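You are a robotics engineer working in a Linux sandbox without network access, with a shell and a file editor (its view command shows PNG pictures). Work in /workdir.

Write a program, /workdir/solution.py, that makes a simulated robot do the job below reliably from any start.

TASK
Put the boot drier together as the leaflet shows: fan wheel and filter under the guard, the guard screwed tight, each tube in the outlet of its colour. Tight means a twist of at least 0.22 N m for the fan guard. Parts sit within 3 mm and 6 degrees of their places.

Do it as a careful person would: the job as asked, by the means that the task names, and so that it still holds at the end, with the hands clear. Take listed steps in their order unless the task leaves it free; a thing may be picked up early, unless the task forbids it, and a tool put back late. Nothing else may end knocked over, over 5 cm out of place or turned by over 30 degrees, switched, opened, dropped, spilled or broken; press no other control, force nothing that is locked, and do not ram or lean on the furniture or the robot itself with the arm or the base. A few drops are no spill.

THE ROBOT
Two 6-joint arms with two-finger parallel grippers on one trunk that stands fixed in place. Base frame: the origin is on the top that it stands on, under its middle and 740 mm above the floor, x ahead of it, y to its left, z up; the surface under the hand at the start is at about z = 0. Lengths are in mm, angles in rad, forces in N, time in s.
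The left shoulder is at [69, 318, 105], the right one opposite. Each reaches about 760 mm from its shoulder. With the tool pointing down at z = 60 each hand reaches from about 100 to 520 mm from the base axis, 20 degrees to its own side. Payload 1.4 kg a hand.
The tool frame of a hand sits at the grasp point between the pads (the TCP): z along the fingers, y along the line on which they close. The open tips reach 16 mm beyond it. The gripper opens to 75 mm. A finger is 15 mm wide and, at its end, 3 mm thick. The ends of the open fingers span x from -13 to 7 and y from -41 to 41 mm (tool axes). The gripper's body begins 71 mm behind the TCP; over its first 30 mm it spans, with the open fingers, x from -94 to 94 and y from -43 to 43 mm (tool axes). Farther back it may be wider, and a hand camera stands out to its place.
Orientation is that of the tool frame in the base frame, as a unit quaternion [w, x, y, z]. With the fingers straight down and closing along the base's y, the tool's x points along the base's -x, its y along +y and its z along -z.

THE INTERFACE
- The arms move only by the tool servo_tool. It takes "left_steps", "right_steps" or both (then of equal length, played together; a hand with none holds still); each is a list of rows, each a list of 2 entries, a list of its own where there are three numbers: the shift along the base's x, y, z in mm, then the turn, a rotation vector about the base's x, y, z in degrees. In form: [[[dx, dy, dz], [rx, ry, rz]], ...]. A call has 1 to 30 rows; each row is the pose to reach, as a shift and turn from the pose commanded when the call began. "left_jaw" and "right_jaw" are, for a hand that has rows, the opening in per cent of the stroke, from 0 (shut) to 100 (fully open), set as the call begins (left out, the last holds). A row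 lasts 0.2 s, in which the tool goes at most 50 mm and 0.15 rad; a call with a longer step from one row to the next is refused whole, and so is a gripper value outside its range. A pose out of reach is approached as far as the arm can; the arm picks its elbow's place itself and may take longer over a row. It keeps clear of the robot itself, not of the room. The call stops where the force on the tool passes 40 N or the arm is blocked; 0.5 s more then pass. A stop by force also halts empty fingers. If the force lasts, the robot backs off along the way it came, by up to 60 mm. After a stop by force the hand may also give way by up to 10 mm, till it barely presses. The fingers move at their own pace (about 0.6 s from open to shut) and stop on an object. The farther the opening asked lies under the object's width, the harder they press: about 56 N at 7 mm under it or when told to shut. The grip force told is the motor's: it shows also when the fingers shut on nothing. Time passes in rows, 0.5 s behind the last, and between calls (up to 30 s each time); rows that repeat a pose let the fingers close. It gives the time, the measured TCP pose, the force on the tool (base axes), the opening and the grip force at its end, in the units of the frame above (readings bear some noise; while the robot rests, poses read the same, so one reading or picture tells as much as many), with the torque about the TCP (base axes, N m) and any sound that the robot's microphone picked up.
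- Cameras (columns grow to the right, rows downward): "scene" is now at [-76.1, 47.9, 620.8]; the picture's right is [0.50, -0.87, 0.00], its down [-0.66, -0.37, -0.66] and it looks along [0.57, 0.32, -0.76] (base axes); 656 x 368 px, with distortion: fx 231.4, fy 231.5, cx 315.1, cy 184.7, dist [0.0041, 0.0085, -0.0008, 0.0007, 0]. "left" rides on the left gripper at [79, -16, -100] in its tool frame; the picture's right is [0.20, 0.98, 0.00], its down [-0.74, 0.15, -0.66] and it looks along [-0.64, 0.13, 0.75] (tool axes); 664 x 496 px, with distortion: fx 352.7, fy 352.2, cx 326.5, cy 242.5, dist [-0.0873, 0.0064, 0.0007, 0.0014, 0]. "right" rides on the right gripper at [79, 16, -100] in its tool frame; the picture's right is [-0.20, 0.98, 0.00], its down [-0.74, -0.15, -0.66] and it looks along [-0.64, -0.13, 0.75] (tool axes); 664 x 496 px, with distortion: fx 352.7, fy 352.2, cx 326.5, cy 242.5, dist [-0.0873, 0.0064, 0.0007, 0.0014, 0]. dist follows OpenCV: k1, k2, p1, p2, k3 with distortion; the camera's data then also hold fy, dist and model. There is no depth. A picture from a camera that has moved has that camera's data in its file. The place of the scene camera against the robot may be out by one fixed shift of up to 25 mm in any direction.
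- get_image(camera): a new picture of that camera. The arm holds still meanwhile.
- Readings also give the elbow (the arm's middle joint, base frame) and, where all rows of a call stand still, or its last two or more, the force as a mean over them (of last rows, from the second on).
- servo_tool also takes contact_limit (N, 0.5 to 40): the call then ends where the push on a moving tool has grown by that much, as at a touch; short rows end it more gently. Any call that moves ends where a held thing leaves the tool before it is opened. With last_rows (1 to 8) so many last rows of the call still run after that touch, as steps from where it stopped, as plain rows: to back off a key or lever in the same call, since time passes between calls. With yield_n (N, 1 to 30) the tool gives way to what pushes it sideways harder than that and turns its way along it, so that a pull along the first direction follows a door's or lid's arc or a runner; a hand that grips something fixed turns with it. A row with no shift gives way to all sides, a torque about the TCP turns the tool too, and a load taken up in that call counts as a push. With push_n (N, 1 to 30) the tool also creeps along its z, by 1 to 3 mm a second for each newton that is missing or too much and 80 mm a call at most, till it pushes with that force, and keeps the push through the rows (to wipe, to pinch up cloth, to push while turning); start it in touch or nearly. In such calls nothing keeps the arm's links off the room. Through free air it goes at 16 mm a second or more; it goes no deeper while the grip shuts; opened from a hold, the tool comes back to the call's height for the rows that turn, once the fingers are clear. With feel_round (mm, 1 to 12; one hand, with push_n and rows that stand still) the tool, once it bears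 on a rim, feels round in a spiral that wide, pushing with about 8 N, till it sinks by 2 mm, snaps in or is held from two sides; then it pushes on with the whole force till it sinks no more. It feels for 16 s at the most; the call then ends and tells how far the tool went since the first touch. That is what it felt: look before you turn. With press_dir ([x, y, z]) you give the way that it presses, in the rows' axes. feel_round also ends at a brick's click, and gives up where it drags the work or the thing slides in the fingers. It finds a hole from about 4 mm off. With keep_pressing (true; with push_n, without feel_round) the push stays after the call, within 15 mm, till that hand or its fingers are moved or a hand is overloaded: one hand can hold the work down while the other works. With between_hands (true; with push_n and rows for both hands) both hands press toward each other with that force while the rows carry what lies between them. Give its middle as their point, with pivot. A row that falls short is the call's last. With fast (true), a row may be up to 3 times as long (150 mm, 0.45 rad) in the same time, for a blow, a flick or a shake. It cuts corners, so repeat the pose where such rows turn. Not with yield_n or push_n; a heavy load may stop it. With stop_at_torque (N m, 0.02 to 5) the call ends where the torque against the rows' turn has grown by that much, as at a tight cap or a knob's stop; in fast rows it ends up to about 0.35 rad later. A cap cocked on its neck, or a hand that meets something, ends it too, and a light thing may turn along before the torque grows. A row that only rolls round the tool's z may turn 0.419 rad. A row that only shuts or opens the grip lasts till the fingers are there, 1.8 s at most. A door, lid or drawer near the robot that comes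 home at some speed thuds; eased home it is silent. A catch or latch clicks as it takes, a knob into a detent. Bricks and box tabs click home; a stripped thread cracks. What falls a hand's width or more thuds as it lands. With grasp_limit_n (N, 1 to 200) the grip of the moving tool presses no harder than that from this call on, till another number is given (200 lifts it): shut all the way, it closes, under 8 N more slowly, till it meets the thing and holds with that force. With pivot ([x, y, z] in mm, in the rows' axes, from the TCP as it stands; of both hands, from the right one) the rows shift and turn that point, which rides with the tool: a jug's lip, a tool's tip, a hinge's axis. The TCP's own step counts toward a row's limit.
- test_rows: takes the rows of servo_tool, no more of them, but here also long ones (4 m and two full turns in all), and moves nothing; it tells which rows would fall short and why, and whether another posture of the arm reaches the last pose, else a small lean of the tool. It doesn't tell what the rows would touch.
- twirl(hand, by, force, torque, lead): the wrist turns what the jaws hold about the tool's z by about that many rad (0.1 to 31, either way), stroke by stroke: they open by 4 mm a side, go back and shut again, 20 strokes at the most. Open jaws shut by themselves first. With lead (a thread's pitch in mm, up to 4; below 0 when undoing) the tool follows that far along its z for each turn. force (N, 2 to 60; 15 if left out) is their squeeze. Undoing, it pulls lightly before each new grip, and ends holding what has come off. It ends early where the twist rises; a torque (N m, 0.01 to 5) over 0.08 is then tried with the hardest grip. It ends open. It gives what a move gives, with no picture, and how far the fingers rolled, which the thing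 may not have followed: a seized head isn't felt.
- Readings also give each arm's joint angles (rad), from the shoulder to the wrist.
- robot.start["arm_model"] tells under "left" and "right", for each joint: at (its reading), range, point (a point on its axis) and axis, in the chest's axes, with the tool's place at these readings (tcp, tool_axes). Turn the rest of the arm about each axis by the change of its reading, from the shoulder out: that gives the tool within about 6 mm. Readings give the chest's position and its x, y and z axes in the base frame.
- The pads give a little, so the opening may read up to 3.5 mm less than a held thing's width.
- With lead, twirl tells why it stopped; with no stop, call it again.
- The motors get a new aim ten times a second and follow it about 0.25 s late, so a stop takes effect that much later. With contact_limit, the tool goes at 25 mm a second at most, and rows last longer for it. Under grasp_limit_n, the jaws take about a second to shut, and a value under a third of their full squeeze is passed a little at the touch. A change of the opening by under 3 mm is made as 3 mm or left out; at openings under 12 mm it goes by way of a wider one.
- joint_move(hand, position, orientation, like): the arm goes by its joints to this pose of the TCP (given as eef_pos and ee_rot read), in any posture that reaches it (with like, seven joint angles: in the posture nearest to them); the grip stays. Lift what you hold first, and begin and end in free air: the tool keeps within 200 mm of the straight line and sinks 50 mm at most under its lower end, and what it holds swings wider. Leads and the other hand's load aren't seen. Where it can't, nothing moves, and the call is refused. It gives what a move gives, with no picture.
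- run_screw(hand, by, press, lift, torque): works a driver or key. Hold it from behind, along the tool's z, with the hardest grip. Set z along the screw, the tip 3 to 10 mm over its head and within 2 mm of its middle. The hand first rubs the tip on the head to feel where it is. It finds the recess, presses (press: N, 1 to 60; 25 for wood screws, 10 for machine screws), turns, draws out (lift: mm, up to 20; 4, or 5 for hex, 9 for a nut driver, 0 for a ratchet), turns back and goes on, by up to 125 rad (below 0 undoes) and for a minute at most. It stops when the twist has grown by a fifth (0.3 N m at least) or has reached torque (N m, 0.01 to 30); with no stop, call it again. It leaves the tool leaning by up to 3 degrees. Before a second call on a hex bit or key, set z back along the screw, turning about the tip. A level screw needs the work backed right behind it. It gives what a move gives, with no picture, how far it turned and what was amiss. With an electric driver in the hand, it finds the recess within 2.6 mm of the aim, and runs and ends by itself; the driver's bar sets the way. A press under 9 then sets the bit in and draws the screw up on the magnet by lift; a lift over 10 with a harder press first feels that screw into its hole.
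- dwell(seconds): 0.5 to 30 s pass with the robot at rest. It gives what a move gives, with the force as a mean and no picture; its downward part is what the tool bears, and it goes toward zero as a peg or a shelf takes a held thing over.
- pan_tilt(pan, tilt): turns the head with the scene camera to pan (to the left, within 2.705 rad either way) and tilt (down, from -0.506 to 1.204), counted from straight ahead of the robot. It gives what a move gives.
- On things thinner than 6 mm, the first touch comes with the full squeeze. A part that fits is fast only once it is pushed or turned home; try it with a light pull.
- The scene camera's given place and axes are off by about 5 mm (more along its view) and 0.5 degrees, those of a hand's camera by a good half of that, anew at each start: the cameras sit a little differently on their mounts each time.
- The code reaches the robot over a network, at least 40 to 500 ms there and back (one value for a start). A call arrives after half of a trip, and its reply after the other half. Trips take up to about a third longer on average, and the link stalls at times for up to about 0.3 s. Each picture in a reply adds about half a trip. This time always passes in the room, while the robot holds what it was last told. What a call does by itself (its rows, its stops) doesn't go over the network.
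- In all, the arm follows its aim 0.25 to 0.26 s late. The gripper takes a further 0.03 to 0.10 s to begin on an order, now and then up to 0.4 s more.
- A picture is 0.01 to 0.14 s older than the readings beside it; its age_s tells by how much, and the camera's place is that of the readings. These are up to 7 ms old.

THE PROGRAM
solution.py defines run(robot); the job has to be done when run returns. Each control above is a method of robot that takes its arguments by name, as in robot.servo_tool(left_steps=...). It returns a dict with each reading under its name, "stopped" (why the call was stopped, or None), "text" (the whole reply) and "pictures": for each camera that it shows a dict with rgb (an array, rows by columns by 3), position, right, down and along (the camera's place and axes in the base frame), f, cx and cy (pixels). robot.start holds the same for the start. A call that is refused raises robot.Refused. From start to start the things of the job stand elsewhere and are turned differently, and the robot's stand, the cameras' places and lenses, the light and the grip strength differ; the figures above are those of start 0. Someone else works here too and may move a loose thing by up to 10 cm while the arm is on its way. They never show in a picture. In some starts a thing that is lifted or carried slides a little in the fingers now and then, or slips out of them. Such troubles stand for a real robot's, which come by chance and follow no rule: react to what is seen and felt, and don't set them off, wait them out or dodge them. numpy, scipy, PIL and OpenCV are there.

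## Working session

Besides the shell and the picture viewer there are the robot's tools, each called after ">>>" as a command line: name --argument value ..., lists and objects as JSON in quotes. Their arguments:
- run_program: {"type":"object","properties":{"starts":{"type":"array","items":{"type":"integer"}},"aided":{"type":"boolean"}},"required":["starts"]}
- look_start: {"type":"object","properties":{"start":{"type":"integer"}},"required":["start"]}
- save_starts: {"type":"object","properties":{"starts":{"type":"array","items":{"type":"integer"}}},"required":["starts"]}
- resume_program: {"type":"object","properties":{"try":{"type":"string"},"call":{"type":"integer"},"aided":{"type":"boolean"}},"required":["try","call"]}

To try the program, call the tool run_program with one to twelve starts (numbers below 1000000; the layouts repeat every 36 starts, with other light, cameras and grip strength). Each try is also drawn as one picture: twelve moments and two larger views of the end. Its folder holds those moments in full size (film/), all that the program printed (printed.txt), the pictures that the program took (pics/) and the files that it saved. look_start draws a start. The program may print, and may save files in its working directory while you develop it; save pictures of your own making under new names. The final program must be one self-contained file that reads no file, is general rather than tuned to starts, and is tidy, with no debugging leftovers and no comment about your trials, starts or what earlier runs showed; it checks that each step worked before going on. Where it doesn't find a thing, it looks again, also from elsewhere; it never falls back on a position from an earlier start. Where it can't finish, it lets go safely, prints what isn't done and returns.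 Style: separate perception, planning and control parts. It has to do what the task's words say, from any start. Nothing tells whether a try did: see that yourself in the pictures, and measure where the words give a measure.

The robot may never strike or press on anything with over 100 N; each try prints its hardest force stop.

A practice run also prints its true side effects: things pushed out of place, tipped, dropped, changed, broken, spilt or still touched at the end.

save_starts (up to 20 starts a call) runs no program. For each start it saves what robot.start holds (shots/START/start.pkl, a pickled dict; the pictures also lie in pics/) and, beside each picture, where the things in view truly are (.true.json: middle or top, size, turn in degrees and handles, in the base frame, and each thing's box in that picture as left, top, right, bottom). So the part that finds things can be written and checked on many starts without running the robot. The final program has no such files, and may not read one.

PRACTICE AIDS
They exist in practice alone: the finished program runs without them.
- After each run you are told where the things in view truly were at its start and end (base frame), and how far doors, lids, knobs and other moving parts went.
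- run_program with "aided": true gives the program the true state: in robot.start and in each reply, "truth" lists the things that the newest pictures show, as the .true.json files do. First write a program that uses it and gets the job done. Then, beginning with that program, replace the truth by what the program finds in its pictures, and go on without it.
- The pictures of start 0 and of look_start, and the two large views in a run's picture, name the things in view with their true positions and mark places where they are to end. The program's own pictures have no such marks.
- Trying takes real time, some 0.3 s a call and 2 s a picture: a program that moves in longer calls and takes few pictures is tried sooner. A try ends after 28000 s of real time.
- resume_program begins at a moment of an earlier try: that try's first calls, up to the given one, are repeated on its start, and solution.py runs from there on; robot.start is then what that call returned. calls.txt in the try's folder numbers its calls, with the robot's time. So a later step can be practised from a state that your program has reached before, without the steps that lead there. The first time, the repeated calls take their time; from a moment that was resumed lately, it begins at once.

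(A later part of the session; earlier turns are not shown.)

```bash
cd /workdir && cat src/50_plan.py src/60_control.py
```

```text
# ======================================================================================
# Planning
# ======================================================================================


class Seat:
    """Where a part belongs on its host.

    free, mouth and home are heights of the part's foot: clear of the host, where it can get
    stuck on a rim, and once it is in. cant is the lean with which it finds the mouth best
    (below 0 for a part that goes over the rim), and play how far the host gives way sideways.
    """

    def __init__(self, kind, host, at, free, mouth, home, cant, play=0.0):
        self.kind, self.host, self.at = kind, host, at
        self.part, self.misses, self.wound = None, 0, 0.0
        self.free, self.mouth, self.home, self.cant, self.play = free, mouth, home, cant, play

    def frame(self, height):
        return self.host.frame @ pose(at=(*self.at, height))

    def offset(self, point):
        """Where a point is from the foot's home."""
        return local(self.frame(self.home), point)

    def holds(self, part):
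        """Whether the part is in the seat; a guard may still be up on its thread."""
        offset, slack = self.offset(part.foot), 4.5 if part.kind is GUARD else 2.5
        return length(offset[:2]) < 2.5 and offset[2] < slack and lean(part.frame) < 4.5 * DEG


class Grasp:
    """How a part is taken; in_part is the tool's pose in the part's frame."""

    def __init__(self, part, in_part, width, cost):
        self.part, self.in_part, self.width, self.cost = part, in_part, width, cost

    @property
    def tool(self):
        return self.part.frame @ self.in_part


class Entry:
    """How a load goes into its seat.

    It lands canted and short of the middle, with its low edge in the mouth, and is drawn along
    way, so that the rim centres it. Then it is set upright.
    """

    HOVER = 9.0

    def __init__(self, seat, load, rotation, way, cant):
        self.seat, self.load, self.rotation, self.way, self.cant = seat, load, rotation, way, cant
        self.lead = -4.5 if cant else 0.0

    def tool(self, along, height, canted):
        frame = self.seat.frame(height)
        axis = unit(frame[:3, 2] + np.tan(self.cant * canted) * self.way)
        return self.load.tool_for(frame[:3, 3] + along * self.way, axis, self.rotation)

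    def above(self, gap):
        return self.tool(self.lead, self.seat.free + gap, 1)

    def sweep(self):
        """The rows from above the seat into its mouth, as (tool pose, force)."""
        free, mouth, play, side = self.seat.free, self.seat.mouth, self.seat.play, bool(self.cant)
        return self._rows((self.lead, free + 4, 1, 0, 0), [
            (3 + int(free - mouth) // 3, (self.lead, mouth, 1, 0, 2.0)), (7, (play, mouth, 1, side, 2.0)),
            (4, (play, mouth, 1, 3 * side, 2.0)), (5, (play, mouth - 2, 0, 2 * side, 2.5)),
            (3, (0, mouth - 3, 0, 0, 3))])

    def press(self, height, force):
        """The rows that press the load home from a height and ease off again."""
        home = self.seat.home
        return self._rows((0, height, 0, 0, 3), [
            (1 + int(abs(height - home)) // 3, (0, home, 0, 0, 3)), (3, (0, home, 0, 0, force)),
            (2, (0, home, 0, 0, force)), (3, (0, home, 0, 0, 1))])

    def _rows(self, start, legs):
        """A state holds along, height, canted, and the force along the way and downward."""
        states = [start]
        for count, state in legs:
            states += list(np.linspace(states[-1], state, count + 1)[1:])
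        return [(self.tool(*state[:3]), state[3] * self.way - state[4] * UP) for state in states[1:]]


def hold_at(height, tilt, depth):
    """The tool's pose in a part's frame that takes it at a height, depth beyond the TCP."""
    return pose(tool_rotation(0, tilt * DEG), UP * height) @ pose(at=-depth * UP)


def opening_for(width):
    return min(width + 18.0, 75.0)


def backed_off(tool, by):
    return shifted(tool, by * unit(UP - 2 * tool[:3, 2]))


def free_lift(part):
    """How far a part has to rise to come free."""
    return 24.0 if part.carrier else 15.0


class Planner:
    """Postures, routes and grasps for one arm that keep clear of all that is known.

    spots are places on the table to put things down; troubles are postures that led to a mishap.
    """

    JOINT_MARGIN, LEAST_ELBOW, EASY_ELBOW = 0.05, 0.45, 0.9
    BULK_MARGIN, ROUTE_CLEARANCE = 3.0, 14.0

    def __init__(self, world, hand):
        self.world, self.hand, self.arm = world, hand, world.arms[hand]
        self.spots, self.troubles = [], []

    def allowed(self, q):
        return q is not None and q[2] > self.LEAST_ELBOW and self._room(q).min() > self.JOINT_MARGIN

    @staticmethod
    def _room(q):
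        return np.minimum(q - JOINT_LOW, JOINT_HIGH - q)

    def posture(self, tool):
        """The joint readings for a true tool pose, or None if the arm cannot take it."""
        q = self.arm.joints(tool)
        return q if self.allowed(q) else None

    def posture_near(self, tool):
        """Like posture, but with the hand leant about its TCP as far as the arm needs that."""
        across = compass(bearing(self.hand, tool[:3, 3]) - np.pi / 2)
        for degrees in sorted(range(-21, 70, 3), key=abs):
            q = self.posture(nudged(tool, np.r_[0, 0, 0, degrees * DEG * across]))
            if q is not None:
                return q
        return None

    def strain(self, q):
        """How awkward a posture is."""
        if not self.allowed(q):
            return np.inf
        return (0.3 * abs(q[5]) + 0.3 * abs(q[4]) + 3 * np.maximum(0.25 - self._room(q), 0).sum()
                + 20 * max(self.EASY_ELBOW - q[2], 0) ** 2 + 3 * max(-0.4 - q[1], 0)
                + sum(max(1 - 3 * length(q - bad), 0) for bad in self.troubles))

    def clearance(self, q, width, load=None, ignoring=()):
        """The least distance of the arm and its load from the room, up to 30 mm."""
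        tool = self.arm.tool(q)
        pieces = hand_pieces(tool, width, self.arm.mount) + link_pieces(self.hand, q)[1:]
        clouds = [apply(frame, solid.cloud) for solid, frame in pieces]
        margins = [0.0 if solid in FINGERTIPS else self.BULK_MARGIN for solid, _ in pieces]
        if load:
            clouds.append(apply(tool @ load.in_tool, load.thing.kind.skin[::3]))
            margins.append(0.0)
        points, margins = np.vstack(clouds), np.repeat(margins, [len(cloud) for cloud in clouds])
        least = min(30.0, (points[:, 2] - margins).min(), 4 * self._own_clearance(q, width))
        solids, frames, doubts = zip(*self._obstacles(ignoring))
        middles = np.array([apply(frame, solid.middle) for solid, frame in zip(solids, frames)])
        gaps = cdist(middles, points) - np.array([[s.extent + d] for s, d in zip(solids, doubts)])
        for k in np.flatnonzero(gaps.min(1) < least + self.BULK_MARGIN):
            near = gaps[k] < 30 + self.BULK_MARGIN
            distances = solids[k].distance(local(frames[k], points[near]))
            least = min(least, (distances - margins[near]).min() - doubts[k])
        return least

    def _own_clearance(self, q, width):
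        """How far the hand is from where the robot would halt it in front of the arm's own foot."""
        pieces = hand_pieces(forward(self.hand, q), width, self.arm.told_mount)
        clouds = [apply(frame, solid.cloud) for solid, frame in pieces]
        margins = np.repeat([2.0 if solid is CAMERA_BODY else 12.0 for solid, _ in pieces],
                            [len(cloud) for cloud in clouds])
        return min((solid.distance(local(frame, np.vstack(clouds))) - margins).min()
                   for solid, frame in link_pieces(self.hand, q)[:2] + [(PLATES[self.hand], pose())])

    def _obstacles(self, ignoring):
        world, other = self.world, HANDS[1 - HANDS.index(self.hand)]
        for thing in [*world.things, *world.lost]:
            if thing not in ignoring:
                yield from ((solid, frame, world.doubt(thing)) for solid, frame in thing.pieces())
        yield from ((solid, frame, 20.0) for solid, frame in world.arm_pieces(other))
        yield from ((solid, pose(), 5.0) for solid in MOUNTINGS)

    def route(self, start, goal, width):
        """Postures that lead from start to goal, rising as far as needed; None if there are none."""
        ends = [(forward(self.hand, q), self.clearance(q, width, self.world.load)) for q in (start, goal)]
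        top = max(tool[2, 3] for tool, _ in ends)
        routes = [[start, goal]] + [
            [start, self._raised(start, top + rise, inward), self._raised(goal, top + rise, inward), goal]
            for inward in (0, 70, 150) for rise in (0, 25, 50, 80, 120, 170, 230)]
        for wanted in (self.ROUTE_CLEARANCE, 5.0):
            for route in routes:
                if all(self._passable(a, b, width, ends, wanted) for a, b in zip(route, route[1:])):
                    return route
        return None

    def _raised(self, q, height, inward):
        tool = forward(self.hand, q)
        for pull in range(inward, inward + 200, 10):
            raised = solve_joints(self.hand, shifted(tool, UP * (height - tool[2, 3]) - pull * compass(q[0])))
            if raised is not None and raised[2] > min(q[2] - 0.02, self.EASY_ELBOW):
                raised[1] = max(raised[1], min(q[1], -0.4))
                return raised.clip(JOINT_LOW + self.JOINT_MARGIN, JOINT_HIGH - self.JOINT_MARGIN)
        return q

    def _passable(self, a, b, width, ends, wanted):
        """Whether a leg keeps the wanted clearance, or near the route's ends what those have."""
        for share in spread(travel(self.hand, a, b), 12.0):
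            q = a + share * (b - a)
            tool = forward(self.hand, q)
            needed = min(wanted, *(have - 1.5 + 0.12 * length(tool[:3, 3] - end[:3, 3]) for end, have in ends))
            if self.clearance(q, width, self.world.load) < needed:
                return False
        return True

    def viewpoint(self, point, distance, swing, tilt, clearance):
        """A posture near the wished one from which the hand camera sees a point."""
        eye = self.arm.mount[:3, 3]
        options = itertools.product((0, 30, 60, 100, 150), range(-100, 101, 20),
                                    range(-20, 51, 10), (0, 28), (0, -45, 45))
        for farther, more_swing, more_tilt, lower, aside in sorted(
                options, key=lambda option: np.abs(option) @ (0.5, 1, 1, 1.5, 1.2)):
            sight = unit(np.array([14.0 + lower, aside, 18]) - eye)
            rot = tool_rotation(bearing(self.hand, point) + swing + more_swing * DEG,
                                tilt + more_tilt * DEG)
            q = self.posture(pose(rot, point - rot @ (eye + sight * (distance + farther))))
            if (q is not None and q[1] > -0.45
                    and self.clearance(q, 75.0, self.world.load) >= clearance):
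                return q
        return None

    def grasp(self, part, seat):
        """The easiest way to take the part to the seat, or None."""
        kind, best = part.kind, None
        holds = [(0.3 * rank + abs(tilt - 20) / 60, width, hold_at(height, tilt, depth))
                 for rank, (height, width, depth) in enumerate(kind.grips)
                 for tilt in range(kind.tilts[0], kind.tilts[1] + 1, 5)]
        for cost, width, hold in sorted(holds, key=lambda entry: entry[0]):
            limit = (best.cost if best else 50) - cost
            pick_cost, pick = self.easiest_spin(part.frame, hold, free_lift(part), opening_for(width),
                                                limit, [part])
            if pick is not None:
                place_cost, place = self.easiest_spin(seat.frame(seat.home), hold, seat.free + 12 - seat.home,
                                                      width + 5, limit - pick_cost, [part])
                if place is not None:
                    best = Grasp(part, inverse(part.frame) @ pick, width, cost + pick_cost + place_cost)
        return best

    def regrasp(self, part, seat):
        """For a part that lies badly: a grasp, and a better frame on the table to bring it to."""
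        width, grasps = 2 * part.kind.radius, []
        for tilt, depth in itertools.product(range(-180, 180, 10), (6, 10.5)):
            cost, tool = self.easiest_spin(part.frame, hold_at(part.kind.waist, tilt, depth),
                                           free_lift(part), opening_for(width), 50, [part])
            if tool is not None:
                grasps.append(Grasp(part, inverse(part.frame) @ tool, width, cost + depth / 5))
        grasps.sort(key=lambda grasp: grasp.cost)
        for frame in self.resting_places(part) if grasps else ():
            if lean(frame) < lean(part.frame) - 0.5 or self.grasp(Thing(part.kind, frame), seat):
                for grasp in grasps:
                    if self.set_down(Load(part, inverse(grasp.in_part), width), frame) is not None:
                        return grasp, frame
        return None, None

    def entry(self, seat, load):
        """The easiest way to put the load into the seat, or None."""
        _, tool = self.easiest_spin(seat.frame(seat.home), inverse(load.in_tool),
                                    seat.free + 4 - seat.home, load.width + 5, 50, least=-3.0)
        if tool is None:
            return None
        ahead = unit(np.cross(tool[:3, 1], UP))
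        best, limit = None, np.inf
        ways = zip(np.roll((0, 180, 90, 270), -seat.misses), (0, 0.15, 0.5, 0.5))
        for share, (turn, cost) in itertools.product((1, 0.5, 0), ways):
            entry = Entry(seat, load, tool[:3, :3], rot_z(turn * DEG) @ ahead, seat.cant * share)
            postures = [self.arm.joints(tool) for tool in (entry.above(entry.HOVER),
                                                           entry.tool(seat.play + 3, seat.mouth - 3, 1))]
            cost += 1.5 * (1 - share) + max(map(self.strain, postures))
            if cost < limit:
                cost += 0.4 * max(6 - self.clearance(postures[1], load.width), 0)
                if cost < limit:
                    best, limit = entry, cost
        return best

    def resting_places(self, part):
        """The frames in which the part can lie free on the table, upright first."""
        others = self.world.pieces([part])

        def room(spot):
            return min(solid.distance(local(frame, spot + 5 * UP)) for solid, frame in others)

        free = sorted((spot for spot in self.spots if room(spot) > part.kind.extent + 12), key=room)
        for rest, spot in itertools.product(sorted(part.kind.rests, key=lean), free[::-1]):
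            for frame in turned(rest, range(0, 360, 30 if lying(rest) else 360)):
                yield shifted(frame, (spot - Thing(part.kind, frame).middle) * (1, 1, 0))

    def set_down(self, load, frame):
        """The tool pose that sets the load down at a frame, or None."""
        return self.easiest_spin(frame, inverse(load.in_tool), 20, load.width + 10, 50,
                                 [load.thing], -3.0 if self.world.load else 0.0)[1]

    def turning_range(self, frame, hold):
        """How far a hold can be spun about a frame's z axis, back and ahead, with open fingers."""
        for least in (3.0, -1.0):
            ends = []
            for step in (-8 * DEG, 8 * DEG):
                angle = 0.0
                while abs(angle) < 2.2:
                    q = self.posture(frame @ pose(rot_z(angle + step)) @ hold)
                    if q is None or self._room(q)[5] < 0.12 or self.clearance(q, 75.0) < least:
                        break
                    angle += step
                ends.append(angle)
            if ends[1] - ends[0] > 0.5:
                return ends
        return [-0.25, 0.25]

    def easiest_spin(self, frame, hold, rise, width, limit, ignoring=(), least=-0.5):
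        """Of the tool poses that hold a round part at frame and can rise: the cheapest and its cost."""
        options = []
        for spin in range(0, 360, 10):
            tool = frame @ pose(rot_z(spin * DEG)) @ hold
            rough = solve_joints(self.hand, shifted(tool, -25 * compass(bearing(self.hand, tool[:3, 3]))))
            if rough is not None and self._room(rough).min() > -0.1 and 0.3 * abs(rough[5]) < limit + 0.05:
                low, high = (self.arm.joints(shifted(tool, UP * up)) for up in (0, rise))
                options.append((max(self.strain(low), self.strain(high)), tool, low))
        best = None
        for cost, tool, q in sorted(options, key=lambda option: option[0]):
            if cost >= limit:
                break
            clearance = self.clearance(q, width, ignoring=ignoring)
            cost += 0.15 * max(8 - clearance, 0)
            if clearance > least and cost < limit and self._blinded(tool, ignoring):
                cost += 1
            if clearance > least and cost < limit:
                limit, best = cost, tool
        return limit, best

    def _blinded(self, tool, ignoring):
        """Whether a thing stands between the hand camera and the fingertips."""
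        pieces = self.world.pieces(ignoring)
        return not unhidden(tool[None, :3, 3], (tool @ self.arm.mount)[:3, 3], pieces)[0]


def travel(hand, a, b):
    """About how far the hand's farthest-swinging point goes between two postures.

    A nearly straight elbow counts for more, since its haste would read as a force on the tool.
    """
    tools = [forward(hand, a + share * (b - a)) for share in np.linspace(0, 1, 4)]
    steps = [difference(*pair) for pair in zip(tools, tools[1:])]
    return max(sum(max(length(step[:3]), 250 * length(step[3:])) for step in steps),
               200 * abs(b[2] - a[2]) / min(a[2], b[2], 1) ** 3)


# ======================================================================================
# Control
# ======================================================================================


class Mishap(Exception):
    """A step did not go as planned."""


def read_tool(reply, hand):
    w, x, y, z = reply[hand + "_ee_rot"]
    return pose(Rotation.from_quat([x, y, z, w]).as_matrix(), reply[hand + "_eef_pos"])


class Hand:
    """Moves one arm. read is the pose that it reports, aim the one that it was last sent to."""

    ROW_TRAVEL, MOST_ROWS = 32.0, 30
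    STIFFNESS = np.array([80e3, 80e3, 80e3, 20e3, 15e3, 10e3])  # N mm / rad

    def __init__(self, robot, arm):
        self.robot, self.arm, self.name = robot, arm, arm.hand
        self._take(robot.start)
        self.aim = self.read

    def _take(self, reply):
        self.reply, self.read = reply, read_tool(reply, self.name)
        self.q = solve_joints(self.name, self.read)
        self.width = reply[self.name + "_width"]
        self.twist = reply[self.name + "_torque"][2]

    @property
    def tool(self):
        """Where the tool truly is."""
        return self.arm.tool(self.q)

    @property
    def empty(self):
        """Whether the fingers have shut on nothing."""
        return self.width < 5

    def aim_for(self, tool, force=(0, 0, 0), point=(0, 0, 0)):
        """The aim at which the soft joints hold a true tool pose and press at a point of the tool."""
        q = self.arm.joints(tool)
        if q is None:
            raise Mishap("a pose is out of reach")
        frames = np.array(link_frames(self.name, q)[:6])
        levers = np.cross(frames[range(6), :3, JOINT_AXES], apply(tool, point) - frames[:, :3, 3])
        return forward(self.name, (q + levers @ force / self.STIFFNESS).clip(JOINT_LOW + 0.01, JOINT_HIGH - 0.01))

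    def servo(self, aims, width=None, **options):
        """Sends the arm through some poses, one a row."""
        steps = [difference(aim, self.aim) for aim in aims]
        options[self.name + "_steps"] = [[step[:3].tolist(), (step[3:] / DEG).tolist()] for step in steps]
        if width is not None:
            options[self.name + "_jaw"] = float(np.clip(width / 0.75, 0, 100))
        try:
            self._take(self.robot.servo_tool(**options))
        except self.robot.Refused as refusal:
            raise Mishap(f"a move was refused: {refusal}") from None
        stopped = self.reply["stopped"]
        self.aim = self.read if stopped or "out of reach" in self.reply["text"] else aims[-1]
        if stopped:
            raise Mishap(stopped)

    def follow(self, route, width=None):
        """Goes through some postures in free air, easing in and out of each."""
        postures = []
        for a, b in zip(route, route[1:]):
            count = int(travel(self.name, a, b) / self.ROW_TRAVEL) + 3
            pace = np.minimum(np.minimum(np.arange(count), np.arange(count)[::-1]) * 0.4 + 0.3, 1)
            postures += [a + share * (b - a) for share in pace.cumsum() / pace.sum()]
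        for chunk in np.array_split(postures, (len(postures) - 1) // self.MOST_ROWS + 1):
            self.servo([forward(self.name, q) for q in chunk], width)
        self.aim = nudged(self.aim, 0.3 * difference(self.read, self.aim))

    def steer(self, aim, pace, rest=0, **options):
        """Moves the aim along a straight line, by pace mm a row, and rests for some rows."""
        ends = [solve_joints(self.name, tool) for tool in (self.aim, aim)]
        if any(q is None for q in ends):
            raise Mishap("a pose is out of reach")
        count = min(int(travel(self.name, *ends) / pace) + 1, self.MOST_ROWS - rest)
        step = difference(aim, self.aim) / count
        self.servo([nudged(self.aim, step * (k + 1)) for k in range(count)] + [aim] * rest, **options)

    def slide(self, tool, pace=15.0, **options):
        """Goes straight to a true tool pose."""
        self.steer(self.aim_for(tool), pace, **options)

    def settle(self, tool, within, point=(0, 0, 0)):
        """Goes to a true tool pose, till a point of the tool is within limits along its axes."""
        if length(apply(tool, point) - apply(self.tool, point)) > 3:
            self.slide(tool)
        gain, before = np.full(3, 0.7), np.zeros(3)
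        for patience in (1, 1, 1.2, 1.6, 2):
            miss = apply(tool, point) - apply(self.tool, point)
            if (abs(miss @ tool[:3, :3]) < patience * np.array(within)).all():
                break
            gain, before = np.where(miss * before < 0, 0.7 * gain, gain), miss
            self.steer(shifted(self.aim, gain * miss), 6, rest=2)

    def bear(self, rows, point):
        """Goes through true tool poses, pressing at a point of the tool with the force of each."""
        self.servo([self.aim_for(tool, force, point) for tool, force in rows])

    def stir(self, radius):
        """Spirals out to a radius and back, level."""
        radii = np.r_[np.linspace(1.2, radius, 24), np.linspace(radius, 0, 7)[1:]]
        self.servo([shifted(self.aim, r * compass(k * np.pi / 3.5)) for k, r in enumerate(radii)])

    def come_to_rest(self):
        self._take(self.robot.dwell(seconds=0.7))

    def relax(self):
        """Stops pressing on whatever the hand touches."""
        self.steer(self.read, 6)

    def open(self, width):
        self.servo([self.aim], width)

    def shut(self, force):
        self.servo([self.aim], 0.0, grasp_limit_n=force)
```

```bash
cd /workdir && cat src/10_geometry.py src/20_solids.py src/25_things.py src/27_body.py
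```

```text
"""Assembles the boot drier: fan wheel, filter, guard, charcoal pots, tubes and nozzles.

Parts of this file: geometry, models, perception, planning, control, and the job itself.
Lengths are in mm and angles in rad; poses are 4 x 4 matrices.
"""
import contextlib
import functools
import itertools

import cv2
import numpy as np
from scipy.spatial import ConvexHull
from scipy.spatial.distance import cdist
from scipy.spatial.transform import Rotation

# ======================================================================================
# Geometry and arm kinematics
# ======================================================================================

DEG = np.pi / 180
UP = np.array([0.0, 0.0, 1.0])
HANDS = ("left", "right")
MIRROR = {"left": -1, "right": 1}
JOINT_LOW = np.array([-2.5, -1.53589, 0.03491, -1.53589, -1.53589, -2.05949])
JOINT_HIGH = np.array([2.5, 2.05949, 3.05433, 1.53589, 1.53589, 2.05949])
JOINT_AXES = [2, 1, 1, 1, 0, 2]
WRIST_TO_TCP = np.array([44.0, 0.0, 166.3])


def rot_x(a):
    c, s = np.cos(a), np.sin(a)
    return np.array([[1, 0, 0], [0, c, -s], [0, s, c]])


def rot_y(a):
    c, s = np.cos(a), np.sin(a)
    return np.array([[c, 0, s], [0, 1, 0], [-s, 0, c]])


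def rot_z(a):
    c, s = np.cos(a), np.sin(a)
    return np.array([[c, -s, 0], [s, c, 0], [0, 0, 1]])


def rot_of(vector):
    return cv2.Rodrigues(np.array(vector, float))[0]


def rotvec(rot):
    return Rotation.from_matrix(rot).as_rotvec()


def pose(rot=None, at=(0, 0, 0)):
    out = np.eye(4)
    out[:3, 3] = at
    if rot is not None:
        out[:3, :3] = rot
    return out


def inverse(frame):
    return pose(frame[:3, :3].T, -frame[:3, :3].T @ frame[:3, 3])


def apply(frame, points):
    return np.asarray(points, float) @ frame[:3, :3].T + frame[:3, 3]


def local(frame, points):
    return (np.asarray(points, float) - frame[:3, 3]) @ frame[:3, :3]


def shifted(frame, by):
    return pose(frame[:3, :3], frame[:3, 3] + by)


def nudged(frame, step):
    """The frame after a small shift and a turn about its own origin."""
    return pose(rot_of(step[3:]) @ frame[:3, :3], frame[:3, 3] + step[:3])


def difference(frame, origin):
    """The step that nudges origin into frame."""
    return np.r_[frame[:3, 3] - origin[:3, 3], rotvec(frame[:3, :3] @ origin[:3, :3].T)]


def unit(v):
    return v / np.maximum(np.linalg.norm(v, axis=-1, keepdims=True), 1e-9)


def length(v):
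    return float(np.linalg.norm(v))


def turn_between(a, b):
    """The least rotation that takes direction a to direction b."""
    axis = np.cross(a, b)
    return rot_of(unit(axis) * np.arctan2(length(axis), a @ b))


def lean(frame):
    """The angle between a frame's z axis and the vertical."""
    return float(np.arccos(np.clip(frame[2, 2], -1, 1)))


def lying(frame):
    return abs(frame[2, 2]) < 0.9


def tool_rotation(heading, tilt):
    """Fingers closing level, pointing down and tipped by tilt toward the heading."""
    return rot_z(heading) @ rot_y(np.pi - tilt)


def arm_foot(hand):
    return np.array([60.0, -300.0 * MIRROR[hand], 105.0])


def bearing(hand, point):
    way = point[:2] - arm_foot(hand)[:2]
    return float(np.arctan2(way[1], way[0]))


def link_frames(hand, q):
    """The frames of the six links and of the tool."""
    frames = [pose(rot_z(q[0]), arm_foot(hand))]
    for rot, at in ((rot_y(q[1]), (20, 0, 0)), (rot_y(q[2]), (0, 0, 264)),
                    (rot_y(q[3]), (-60, 0, 245)), (rot_x(q[4]), (0, 0, 74)),
                    (rot_z(q[5]), (0, 0, 0)), (None, WRIST_TO_TCP)):
        frames.append(frames[-1] @ pose(rot, at))
    return frames


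def forward(hand, q):
    return link_frames(hand, q)[-1]


def solve_joints(hand, tool):
    """The joint angles for a tool pose regardless of their limits, or None if it is too far."""
    wrist = apply(tool, -WRIST_TO_TCP) - arm_foot(hand)
    swing = np.arctan2(wrist[1], wrist[0])
    m = rot_z(-swing) @ tool[:3, :3]
    pitch = (np.arctan2(m[0, 2], m[2, 2]) + 1.2) % (2 * np.pi) - 1.2
    out = np.hypot(wrist[0], wrist[1]) - 20 - 74 * np.sin(pitch)
    up = wrist[2] - 74 * np.cos(pitch)
    upper, fore = 264.0, np.hypot(60, 245)
    cosine = (out * out + up * up - upper * upper - fore * fore) / (2 * upper * fore)
    if not -1 < cosine < 1.1:
        return None
    bend = np.arccos(min(cosine, 1))
    shoulder = np.arctan2(out, up) - np.arctan2(fore * np.sin(bend), upper + fore * np.cos(bend))
    elbow = bend + np.arctan2(60, 245)
    return np.array([swing, shoulder, elbow, pitch - shoulder - elbow,
                     np.arcsin(np.clip(-m[1, 2], -1, 1)), np.arctan2(m[1, 0], m[1, 1])])


# ======================================================================================
# Models: solids, the things of the job, and the robot's own body
# ======================================================================================


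class Round:
    """A solid of revolution about z, given by its counter-clockwise section in (r, z).

    marks are circles (r, z) at which the colour changes; plain lists the faces of the
    section that do not have the solid's colour.
    """

    CELL = 0.25

    def __init__(self, section, colour=None, marks=(), plain=()):
        self.section = np.array(section, float)
        self.colour, self.marks = colour, marks
        self.sides = np.roll(self.section, -1, 0) - self.section
        self.normals = unit(self.sides[:, ::-1] * [1, -1])
        self.radius, self.high = self.section.max(0)
        self.low = self.section[:, 1].min()
        self.middle = UP * (self.low + self.high) / 2
        self.extent = np.hypot(self.radius, (self.high - self.low) / 2)
        self.corners = np.vstack([compass(np.arange(10) * np.pi / 5) * r + UP * z
                                  for r, z in self.section if r > 0])
        self._table = self._distance_table()
        self.skin, self.skin_normals, faces = self._skin()
        self.painted = ~np.isin(faces, plain)

    def _distance_table(self):
        grid = np.stack(np.meshgrid(np.arange(0, self.radius + 1, self.CELL),
                                    np.arange(self.low - 1, self.high + 1, self.CELL),
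                                    indexing="ij"), -1)
        nearest = np.full(grid.shape[:2], np.inf)
        inside = np.zeros(grid.shape[:2], bool)
        for start, side in zip(self.section, self.sides):
            if start[0] == 0 and side[0] == 0:
                continue
            away = grid - start
            along = np.clip(away @ side / (side @ side), 0, 1)
            nearest = np.minimum(nearest, np.linalg.norm(away - along[..., None] * side, axis=-1))
            if side[1]:
                share = (away[..., 1] + 1e-4) / side[1]
                inside ^= (share >= 0) & (share < 1) & (away[..., 0] < share * side[0])
        return np.where(inside, -nearest, nearest)

    def _skin(self, spacing=4.5):
        points, normals, faces = [], [], []
        for face, (start, side, normal) in enumerate(zip(self.section, self.sides, self.normals)):
            for r, z in start + spread(length(side), spacing)[:, None] * side:
                if r > 0:
                    out = compass(2 * np.pi * spread(2 * np.pi * r, spacing))
                    points.append(out * r + UP * z)
                    normals.append(out * normal[0] + UP * normal[1])
                    faces += [face] * len(out)
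        return np.vstack(points), np.vstack(normals), faces

    def distance(self, points):
        """The signed distance of points from the surface."""
        r, z = np.hypot(points[..., 0], points[..., 1]), points[..., 2]
        near_r, near_z = np.minimum(r, self.radius), np.clip(z, self.low, self.high)
        inner = self._table[np.rint(near_r / self.CELL).astype(int),
                            np.rint((near_z - self.low + 1) / self.CELL).astype(int)]
        outer = np.hypot(r - near_r, z - near_z)
        return np.where(outer > 0, np.hypot(outer, np.maximum(inner, 0)), inner)

    def hides(self, points, eye):
        """Which points the solid hides from the eye."""
        way = unit(eye - points)
        along = ((self.middle - points) * way).sum(1)
        half = np.sqrt(np.maximum(self.extent ** 2 + along ** 2
                                  - ((self.middle - points) ** 2).sum(1), 0))
        start, end = np.maximum(along - half, 0), along + half
        hidden = end > start
        steps = np.linspace(start[hidden], end[hidden], int(self.extent * 1.5), axis=1)
        on_ray = points[hidden, None] + way[hidden, None] * steps[..., None]
        hidden[hidden] = (self.distance(on_ray) < -0.3).any(1)
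        return hidden

    def outline(self, eye, spacing):
        """Points and tangents of the contours and colour marks as seen from the eye."""
        points, tangents = [np.empty((0, 3))], [np.empty((0, 3))]
        before = np.roll(self.normals, 1, 0)
        circles = [(corner, (a, b)) for corner, a, b in zip(self.section, before, self.normals)
                   if corner[0] > 0 and a[0] * b[1] > a[1] * b[0]]
        for (r, z), faces in circles + [(mark, None) for mark in self.marks]:
            out = compass(2 * np.pi * spread(2 * np.pi * r, min(spacing, r / 2)))
            ring = out * r + UP * z
            keep = slice(None)
            if faces:
                a, b = (((out * n[0] + UP * n[1]) * (eye - ring)).sum(1) for n in faces)
                keep = a * b < 0
            points.append(ring[keep])
            tangents.append(out[keep][:, [1, 0, 2]] * [-1, 1, 0])
        eye_r, eye_angle = max(np.hypot(eye[0], eye[1]), 1e-6), np.arctan2(eye[1], eye[0])
        for start, side, normal in zip(self.section, self.sides, self.normals):
            if normal[0] > 0.05 and length(side) > spacing / 2:
                r, z = (start + spread(length(side), spacing)[:, None] * side).T
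                cosine = (r - normal[1] * (eye[2] - z) / normal[0]) / eye_r
                keep = abs(cosine) < 1
                for sign in (-1, 1):
                    out = compass(eye_angle + sign * np.arccos(cosine[keep]))
                    points.append(out * r[keep, None] + UP * z[keep, None])
                    tangents.append(unit(out * side[0] + UP * side[1]))
        return np.vstack(points), np.vstack(tangents)


class Convex:
    """The convex hull of some corners; with front, only the face toward it has the colour."""

    def __init__(self, corners, colour=None, spacing=12.0, front=None):
        self.corners, self.colour = np.array(corners, float), colour
        hull = ConvexHull(self.corners)
        self.planes = np.unique(hull.equations.round(5), axis=0)
        self.middle = (self.corners.min(0) + self.corners.max(0)) / 2
        self.extent = np.linalg.norm(self.corners - self.middle, axis=1).max()
        self.edges = []
        for face, neighbours in enumerate(hull.neighbors):
            for corner, other in enumerate(neighbours):
                a, b = hull.equations[[face, other], :3]
                if other > face and a @ b < 0.9999:
                    self.edges.append((*self.corners[np.delete(hull.simplices[face], corner)], a, b))
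        self.skin, self.skin_normals = self._skin(hull, spacing)
        self.painted = self.skin_normals @ front > 0.7 if front else np.ones(len(self.skin), bool)
        rims = [a + spread(length(b - a), spacing)[:, None] * (b - a) for a, b, _, _ in self.edges]
        self.cloud = np.vstack([self.skin, self.corners, *rims])

    def _skin(self, hull, spacing):
        points, normals = [], []
        for (a, b, c), plane in zip(self.corners[hull.simplices], hull.equations):
            u, v = np.meshgrid(spread(length(b - a), spacing), spread(length(c - a), spacing))
            keep = u + v <= 1
            points.append(a + u[keep, None] * (b - a) + v[keep, None] * (c - a))
            normals.append(np.tile(plane[:3], (keep.sum(), 1)))
        return np.vstack(points), np.vstack(normals)

    def distance(self, points):
        """The signed distance of points from the surface; too small near edges."""
        return (points @ self.planes[:, :3].T + self.planes[:, 3]).max(-1)

    def hides(self, points, eye):
        """Which points the solid hides from the eye."""
        height = points @ self.planes[:, :3].T + self.planes[:, 3] + 0.3
        rate = (eye - points) @ self.planes[:, :3].T + 1e-9
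        crossing = -height / rate
        return (np.where(rate < 0, crossing, 0).max(1).clip(0)
                < np.where(rate > 0, crossing, 1).min(1).clip(max=1))

    def outline(self, eye, spacing):
        """Points and tangents of the contour as seen from the eye."""
        points, tangents = [np.empty((0, 3))], [np.empty((0, 3))]
        for a, b, one, other in self.edges:
            if (one @ (eye - a)) * (other @ (eye - a)) < 0:
                shares = spread(length(b - a), spacing)
                points.append(a + shares[:, None] * (b - a))
                tangents.append(np.tile(unit(b - a), (len(shares), 1)))
        return np.vstack(points), np.vstack(tangents)


def spread(total, spacing):
    """Even shares between 0 and 1 that lie about spacing apart on a stretch of total."""
    count = max(1, int(round(total / spacing)))
    return (np.arange(count) + 0.5) / count


def compass(angles):
    return np.stack([np.cos(angles), np.sin(angles), np.zeros_like(angles)], -1)


def box_corners(xs, ys, zs, bevel=0.0):
    corners = np.array(list(itertools.product(xs, ys, zs)), float)
    inward = np.sign(corners.mean(0) - corners) * bevel
    return np.vstack([corners + inward * (1 - axis) for axis in np.eye(3)]) if bevel else corners


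def sleeve(inner, outer, low, high, colour=None):
    return Round([(inner, low), (outer, low), (outer, high), (inner, high)], colour)


class Kind:
    """A kind of thing: its solids, each with its offset, and how it can be held.

    grips lists, the best first: the height of the grip on the axis, the width there, and how
    far beyond the TCP the pads take it. tilts is the range of the fingers' angle to the axis.
    """

    def __init__(self, name, solids, grips=(), tilts=(-20, 90), tracked=True):
        self.name, self.grips, self.tilts, self.tracked = name, grips, tilts, tracked
        pairs = [solid if isinstance(solid, tuple) else (solid, (0, 0)) for solid in solids]
        self.pieces = [(solid, np.array([*at, 0.0])) for solid, at in pairs]
        self.colour = self.pieces[0][0].colour
        self.skin = np.vstack([solid.skin + at for solid, at in self.pieces])
        self.height = self.skin[:, 2].max()
        radii = np.hypot(self.skin[:, 0], self.skin[:, 1])
        self.radius, self.waist = radii.max(), self.skin[radii > radii.max() - 1, 2].mean()
        self.extent = np.hypot(self.radius, self.height / 2)

    def rests(self):
        """The poses in which a round part can lie still on a level surface."""
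        corners = np.vstack([solid.corners for solid, _ in self.pieces])
        half = np.c_[np.hypot(corners[:, 0], corners[:, 1]), corners[:, 2]]
        hull = ConvexHull(np.vstack([half, half * [-1, 1]]).round(2))
        rests = []
        for (a, b), (r, z, offset) in zip(hull.points[hull.simplices], hull.equations):
            share = ([0, self.skin[:, 2].mean()] - a) @ (b - a) / length(b - a) ** 2
            if r > -1e-6 and 0 < share < 1 and length(b - a) > 6:
                rests.append(pose(rot_y(np.pi - np.arctan2(r, z)), -offset * UP))
        return rests


class Thing:
    """A thing in the room with its estimated pose; the origin is the middle of its foot."""

    def __init__(self, kind, frame, carrier=None):
        self.kind, self.frame, self.carrier = kind, frame, carrier

    @property
    def foot(self):
        return self.frame[:3, 3]

    @property
    def axis(self):
        return self.frame[:3, 2]

    @property
    def middle(self):
        return self.foot + self.axis * self.kind.height / 2

    @property
    def root(self):
        """What stands on the table and carries this thing, or the thing itself."""
        return self.carrier.root if self.carrier else self

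    def nudge(self, step):
        self.frame = nudged(self.frame, step)

    def pieces(self, frame=None):
        frame = self.frame if frame is None else frame
        return [(solid, frame @ pose(at=at)) for solid, at in self.kind.pieces]


def fan_blades():
    blade = box_corners((6, 21.5), (-5.1, 5.1), (-0.7, 0.7)) @ rot_x(42 * DEG).T + UP * 5.3
    return [Convex(blade @ rot_z(k * np.pi / 3).T, "orange", 4.0) for k in range(6)]


DECK = 45.0
THREAD_LEAD, GUARD_LOOSE, GUARD_TIGHT = 2.0 / (2 * np.pi), 67.3, 61.5
WELL_AT, WELL_TOP, SHAFT_TOP = (0.0, 0.9), 70.0, 62.0
SOCKETS_AT, SOCKET_TOP = ((-108.2, -32.6), (108.2, -32.6)), 56.6
BOOT_OUTLETS_AT = ((-77.5, 27.0), (77.5, 27.0))
GLOVE_OUTLETS_AT, OUTLET_TOP = ((-140.8, 27.0), (140.8, 27.0)), 65.5

BASE = Kind("blower base", [
    Convex(box_corners((-169.6, 169.6), (-59.5, 59.5), (0, DECK), 2.3), "dark"),
    (sleeve(24.0, 26.4, DECK, WELL_TOP), WELL_AT),
    (Round([(0, DECK), (2.2, DECK), (2.2, SHAFT_TOP), (0, SHAFT_TOP)]), WELL_AT),
    *[(sleeve(12.4, 15.4, DECK, SOCKET_TOP), at) for at in SOCKETS_AT],
    *[(sleeve(15.6, 19.05, DECK, OUTLET_TOP, "blue"), at) for at in BOOT_OUTLETS_AT],
    *[(sleeve(15.6, 19.05, DECK, OUTLET_TOP, "yellow"), at) for at in GLOVE_OUTLETS_AT]])
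WHEEL = Kind("fan wheel", [
    Round([(3.2, 0), (7, 0), (7, 20), (3.2, 20)], "orange", [(3.2, 20)], [3]), *fan_blades()],
    [(16.5, 14, 11)], (10, 30))
FILTER = Kind("air filter", [
    Round([(0, 0), (22.6, 0), (22.6, 4), (26, 4), (26, 11.4), (25.4, 12), (19, 12), (0, 12)],
          "green", [(19.05, 12.2)], [0, 6])],
    [(9.5, 52, 11.5)], (-10, 20))
GUARD = Kind("fan guard", [
    Round([(26.8, 0), (29.9, 0), (29.9, 15.5), (29.1, 18.5), (0, 18.5), (0, 16), (26.8, 16)],
          "dark", [(26.8, 18.6)])],
    [(11.5, 60, 7)], (0, 10))
POT = Kind("charcoal pot", [
    Round([(0, 0), (11, 0), (12, 1), (12, 29), (11, 30), (9, 30), (0, 30)], "red", [(9, 30)], [5])],
    [(24, 24, 7)], (-20, 60))
BOOT_TUBE = Kind("boot tube", [sleeve(12.1, 14.9, 0, 100, "blue")],
                 [(65, 29.8, 4), (78, 29.8, 5), (90, 29.8, 8), (85, 29.8, 11)])
GLOVE_TUBE = Kind("glove tube", [sleeve(12.1, 14.9, 0, 70, "yellow")],
                  [(50, 29.8, 4), (62, 29.8, 8), (63, 29.8, 11)])
BOOT_NOZZLE = Kind("boot nozzle", [
    Round([(0, 0), (11.6, 0), (11.6, 16), (16.1, 16), (16.1, 28), (24, 36.2), (24, 50), (17.2, 58.9),
           (7.6, 61.8), (0, 61.8)], "white", [(24.2, z) for z in (40, 42, 45, 47)], [0, 2, 3, 4, 5])],
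    [(44, 48, 6), (46, 48, 10.5)])
GLOVE_NOZZLE = Kind("glove nozzle", [
    Round([(0, 0), (11.6, 0), (11.6, 16), (16.1, 16), (15.8, 31), (7, 67.8), (3.9, 71), (0, 71)],
          "grey", [(16.2, z) for z in (20, 22, 25, 27)], [0, 2, 3])],
    [(27, 32, 8), (36, 32, 7), (46, 28, 7)])
TUBE_BOARD = Kind("tube board", [
    Convex(box_corners((-65, 65), (-70, 70), (0, 10)), "wood"),
    *[(Round([(0, 10), (11, 10), (11, 21), (0, 21)]), at)
      for at in itertools.product((-35, 35), (-40, 40))]], tracked=False)
NOZZLE_HOLDER = Kind("nozzle holder", [Convex(box_corners((-65, 65), (-70, 70), (0, 22)), "wood")],
                     tracked=False)
LEAFLET = Kind("leaflet", [
    Convex([(x, y, z) for x in (-210, 210) for y, z in ((-96, 0), (-92, 0), (44, 265), (48, 265))],
           "print", 30.0, front=(0, -1, 0)),
    Convex([(x, y, z) for x in (-150, 150) for y, z in ((-92, 0), (96, 0), (20, 210))], spacing=60.0)],
    tracked=False)


def rack_places(glove_kind, boot_kind, height):
    return [(kind, np.array([x, y, height]))
            for kind, y in ((glove_kind, -40), (boot_kind, 40)) for x in (-35, 35)]


RACKED = {TUBE_BOARD: rack_places(GLOVE_TUBE, BOOT_TUBE, 10.0),
          NOZZLE_HOLDER: rack_places(GLOVE_NOZZLE, BOOT_NOZZLE, 6.0)}

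FINGERTIP = [(6.2, 0, 14.8), (6.2, 2.7, 14.8), (-6.3, 0, 14.8), (-6.3, 3, 14.8),
             (6.2, 1.2, -18), (6.2, 8.8, -18), (-35, 1.3, -18), (-35, 13.2, -18)]
FINGER_ROOT = [*FINGERTIP[4:], (7, 6, -73), (7, 21, -73), (7, 19, -56), (-94, 6, -73),
               (-94, 38, -73), (-94, 38, -58), (-72, 3, -50), (-72, 29, -50)]
SIDES = (-1, 1)
FINGERTIPS = [Convex(np.array(FINGERTIP) * [1, side, 1], spacing=5.0) for side in SIDES]
FINGER_ROOTS = [Convex(np.array(FINGER_ROOT) * [1, side, 1]) for side in SIDES]
PALM = Convex(box_corners((-96, 7), (-52, 52), (-101, -71)), spacing=14.0)
WRIST = Convex([(-44, 0, z) + 30 * out for z in (-205, -101)
                for out in compass(np.arange(8) * np.pi / 4)], spacing=20.0)
STALK = Convex(box_corners((-15, 80), (-22, 22), (-130, -116)), spacing=20.0)
CAMERA_RADIUS, CAMERA_BEHIND_LENS = 21.0, 25.0
CAMERA_BODY = Convex(unit(box_corners(SIDES, SIDES, SIDES, 0.6)) * CAMERA_RADIUS
                     - UP * CAMERA_BEHIND_LENS, spacing=20.0)
LINKS = [Convex(box_corners(*spans, 12), spacing=30.0) for spans in (
    ((-42, 55), (-45, 45), (-105, 35)), ((-36, 36), (-45, 45), (-30, 300)),
    ((-92, 32), (-45, 45), (-32, 277)), ((-34, 65), (-36, 36), (-30, 105)))]
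PLATES = {hand: Convex(box_corners((-36, 36), (-100, 100), (-105, -95)) + arm_foot(hand), spacing=100.0)
          for hand in HANDS}
MOUNTINGS = [Convex(box_corners((-100, 5), (-50, 50), (-20, 70), 20), spacing=100.0),
             Convex(box_corners((-120, -30), (-30, 30), (0, 450)), spacing=100.0), *PLATES.values()]


def finger_pieces(solids, tool, width):
    return [(solid, tool @ pose(at=(0, side * width / 2, 0))) for solid, side in zip(solids, SIDES)]


def gripper_pieces(tool, width):
    return ([(PALM, tool)] + finger_pieces(FINGERTIPS, tool, width)
            + finger_pieces(FINGER_ROOTS, tool, width))


def hand_pieces(tool, width, mount):
    return gripper_pieces(tool, width) + [(WRIST, tool), (STALK, tool), (CAMERA_BODY, tool @ mount)]


def link_pieces(hand, q):
    return list(zip(LINKS, link_frames(hand, q)))


class ArmModel:
    """Where a hand truly is at given joint readings.

    Its errors: joint offsets, sag under gravity, the seats of the gripper and of the arm's
    foot, and what is left over near the posture of the last picture.
    """

    MASSES = np.array([0, 1.47, 0.98, 0.47, 0.4, 0.75])
    MASS_CENTRES = np.array([(0, 0, 0, 1), (0, 0, 130, 1), (-54, 0, 120, 1), (0, 0, 55, 1),
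                             (0, 0, 10, 1), (0, 0, 80, 1)], float)
    LEFTOVER = slice(24, 30)
    SPREAD = np.concatenate([
        np.array([1, 1, 1, 3.5, 3, 3]) * DEG, np.array([0, 0.12, 0.2, 0.7, 0.7, 0]) * DEG,
        np.repeat([1.5, 0.4 * DEG], 3), np.repeat([25.0, 1.5 * DEG], 3),
        np.repeat([0.9, 0.25 * DEG], 3)])

    def __init__(self, hand, told_mount):
        self.hand, self.told_mount, self.mount = hand, told_mount, told_mount
        self.errors = np.zeros(len(self.SPREAD))
        self.last_posture = np.zeros(6)

    def nudge(self, step):
        self.errors += step

    def _gravity_torques(self, q):
        frames = np.array(link_frames(self.hand, q)[:6])
        moments = np.einsum("kij,kj->ki", frames, self.MASS_CENTRES)[:, :2] * self.MASSES[:, None]
        beyond = np.triu(np.ones((6, 6)))
        lever = beyond @ moments - (beyond @ self.MASSES)[:, None] * frames[:, :2, 3]
        axes = frames[range(6), :2, JOINT_AXES]
        return 9.81e-3 * (lever[:, 0] * axes[:, 1] - lever[:, 1] * axes[:, 0])

    def tool(self, q, errors=None):
        offsets, sag, seat, foot, leftover = (self.errors if errors is None else errors).reshape(5, 6)
        tool = forward(self.hand, q + offsets + sag * self._gravity_torques(q))
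        tool = shifted(tool @ pose(rot_of(seat[3:]), seat[:3]), -arm_foot(self.hand))
        return nudged(pose(rot_of(foot[3:]), arm_foot(self.hand) + foot[:3]) @ tool, leftover)

    def camera(self, q):
        return self.tool(q) @ self.mount

    def slopes(self, q, frame):
        """How a frame that rides on the tool moves with each error."""
        origin = self.tool(q) @ frame
        return np.column_stack([difference(self.tool(q, self.errors + step) @ frame, origin)
                                for step in 1e-4 * np.eye(len(self.errors))]) / 1e-4

    def prior(self):
        """The covariance of the errors: each is large, but the TCP is only some mm off."""
        ahead = pose(tool_rotation(0, 0), arm_foot(self.hand) + (280, 0, -35))
        slopes = self.slopes(solve_joints(self.hand, ahead), pose())[:3]
        shared = slopes * self.SPREAD ** 2
        return np.diag(self.SPREAD ** 2) - shared.T @ np.linalg.solve(
            shared @ slopes.T + 5.0 ** 2 * np.eye(3), shared)

    def joints(self, tool, rounds=3):
        """The joint readings at which the hand truly has this pose, or None if it is too far."""
        q = solve_joints(self.hand, shifted(tool, -15 * unit(tool[:3, 3] - arm_foot(self.hand))))
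        for _ in range(rounds):
            if q is not None:
                q = solve_joints(self.hand, forward(self.hand, q) @ inverse(self.tool(q)) @ tool)
        return q
```

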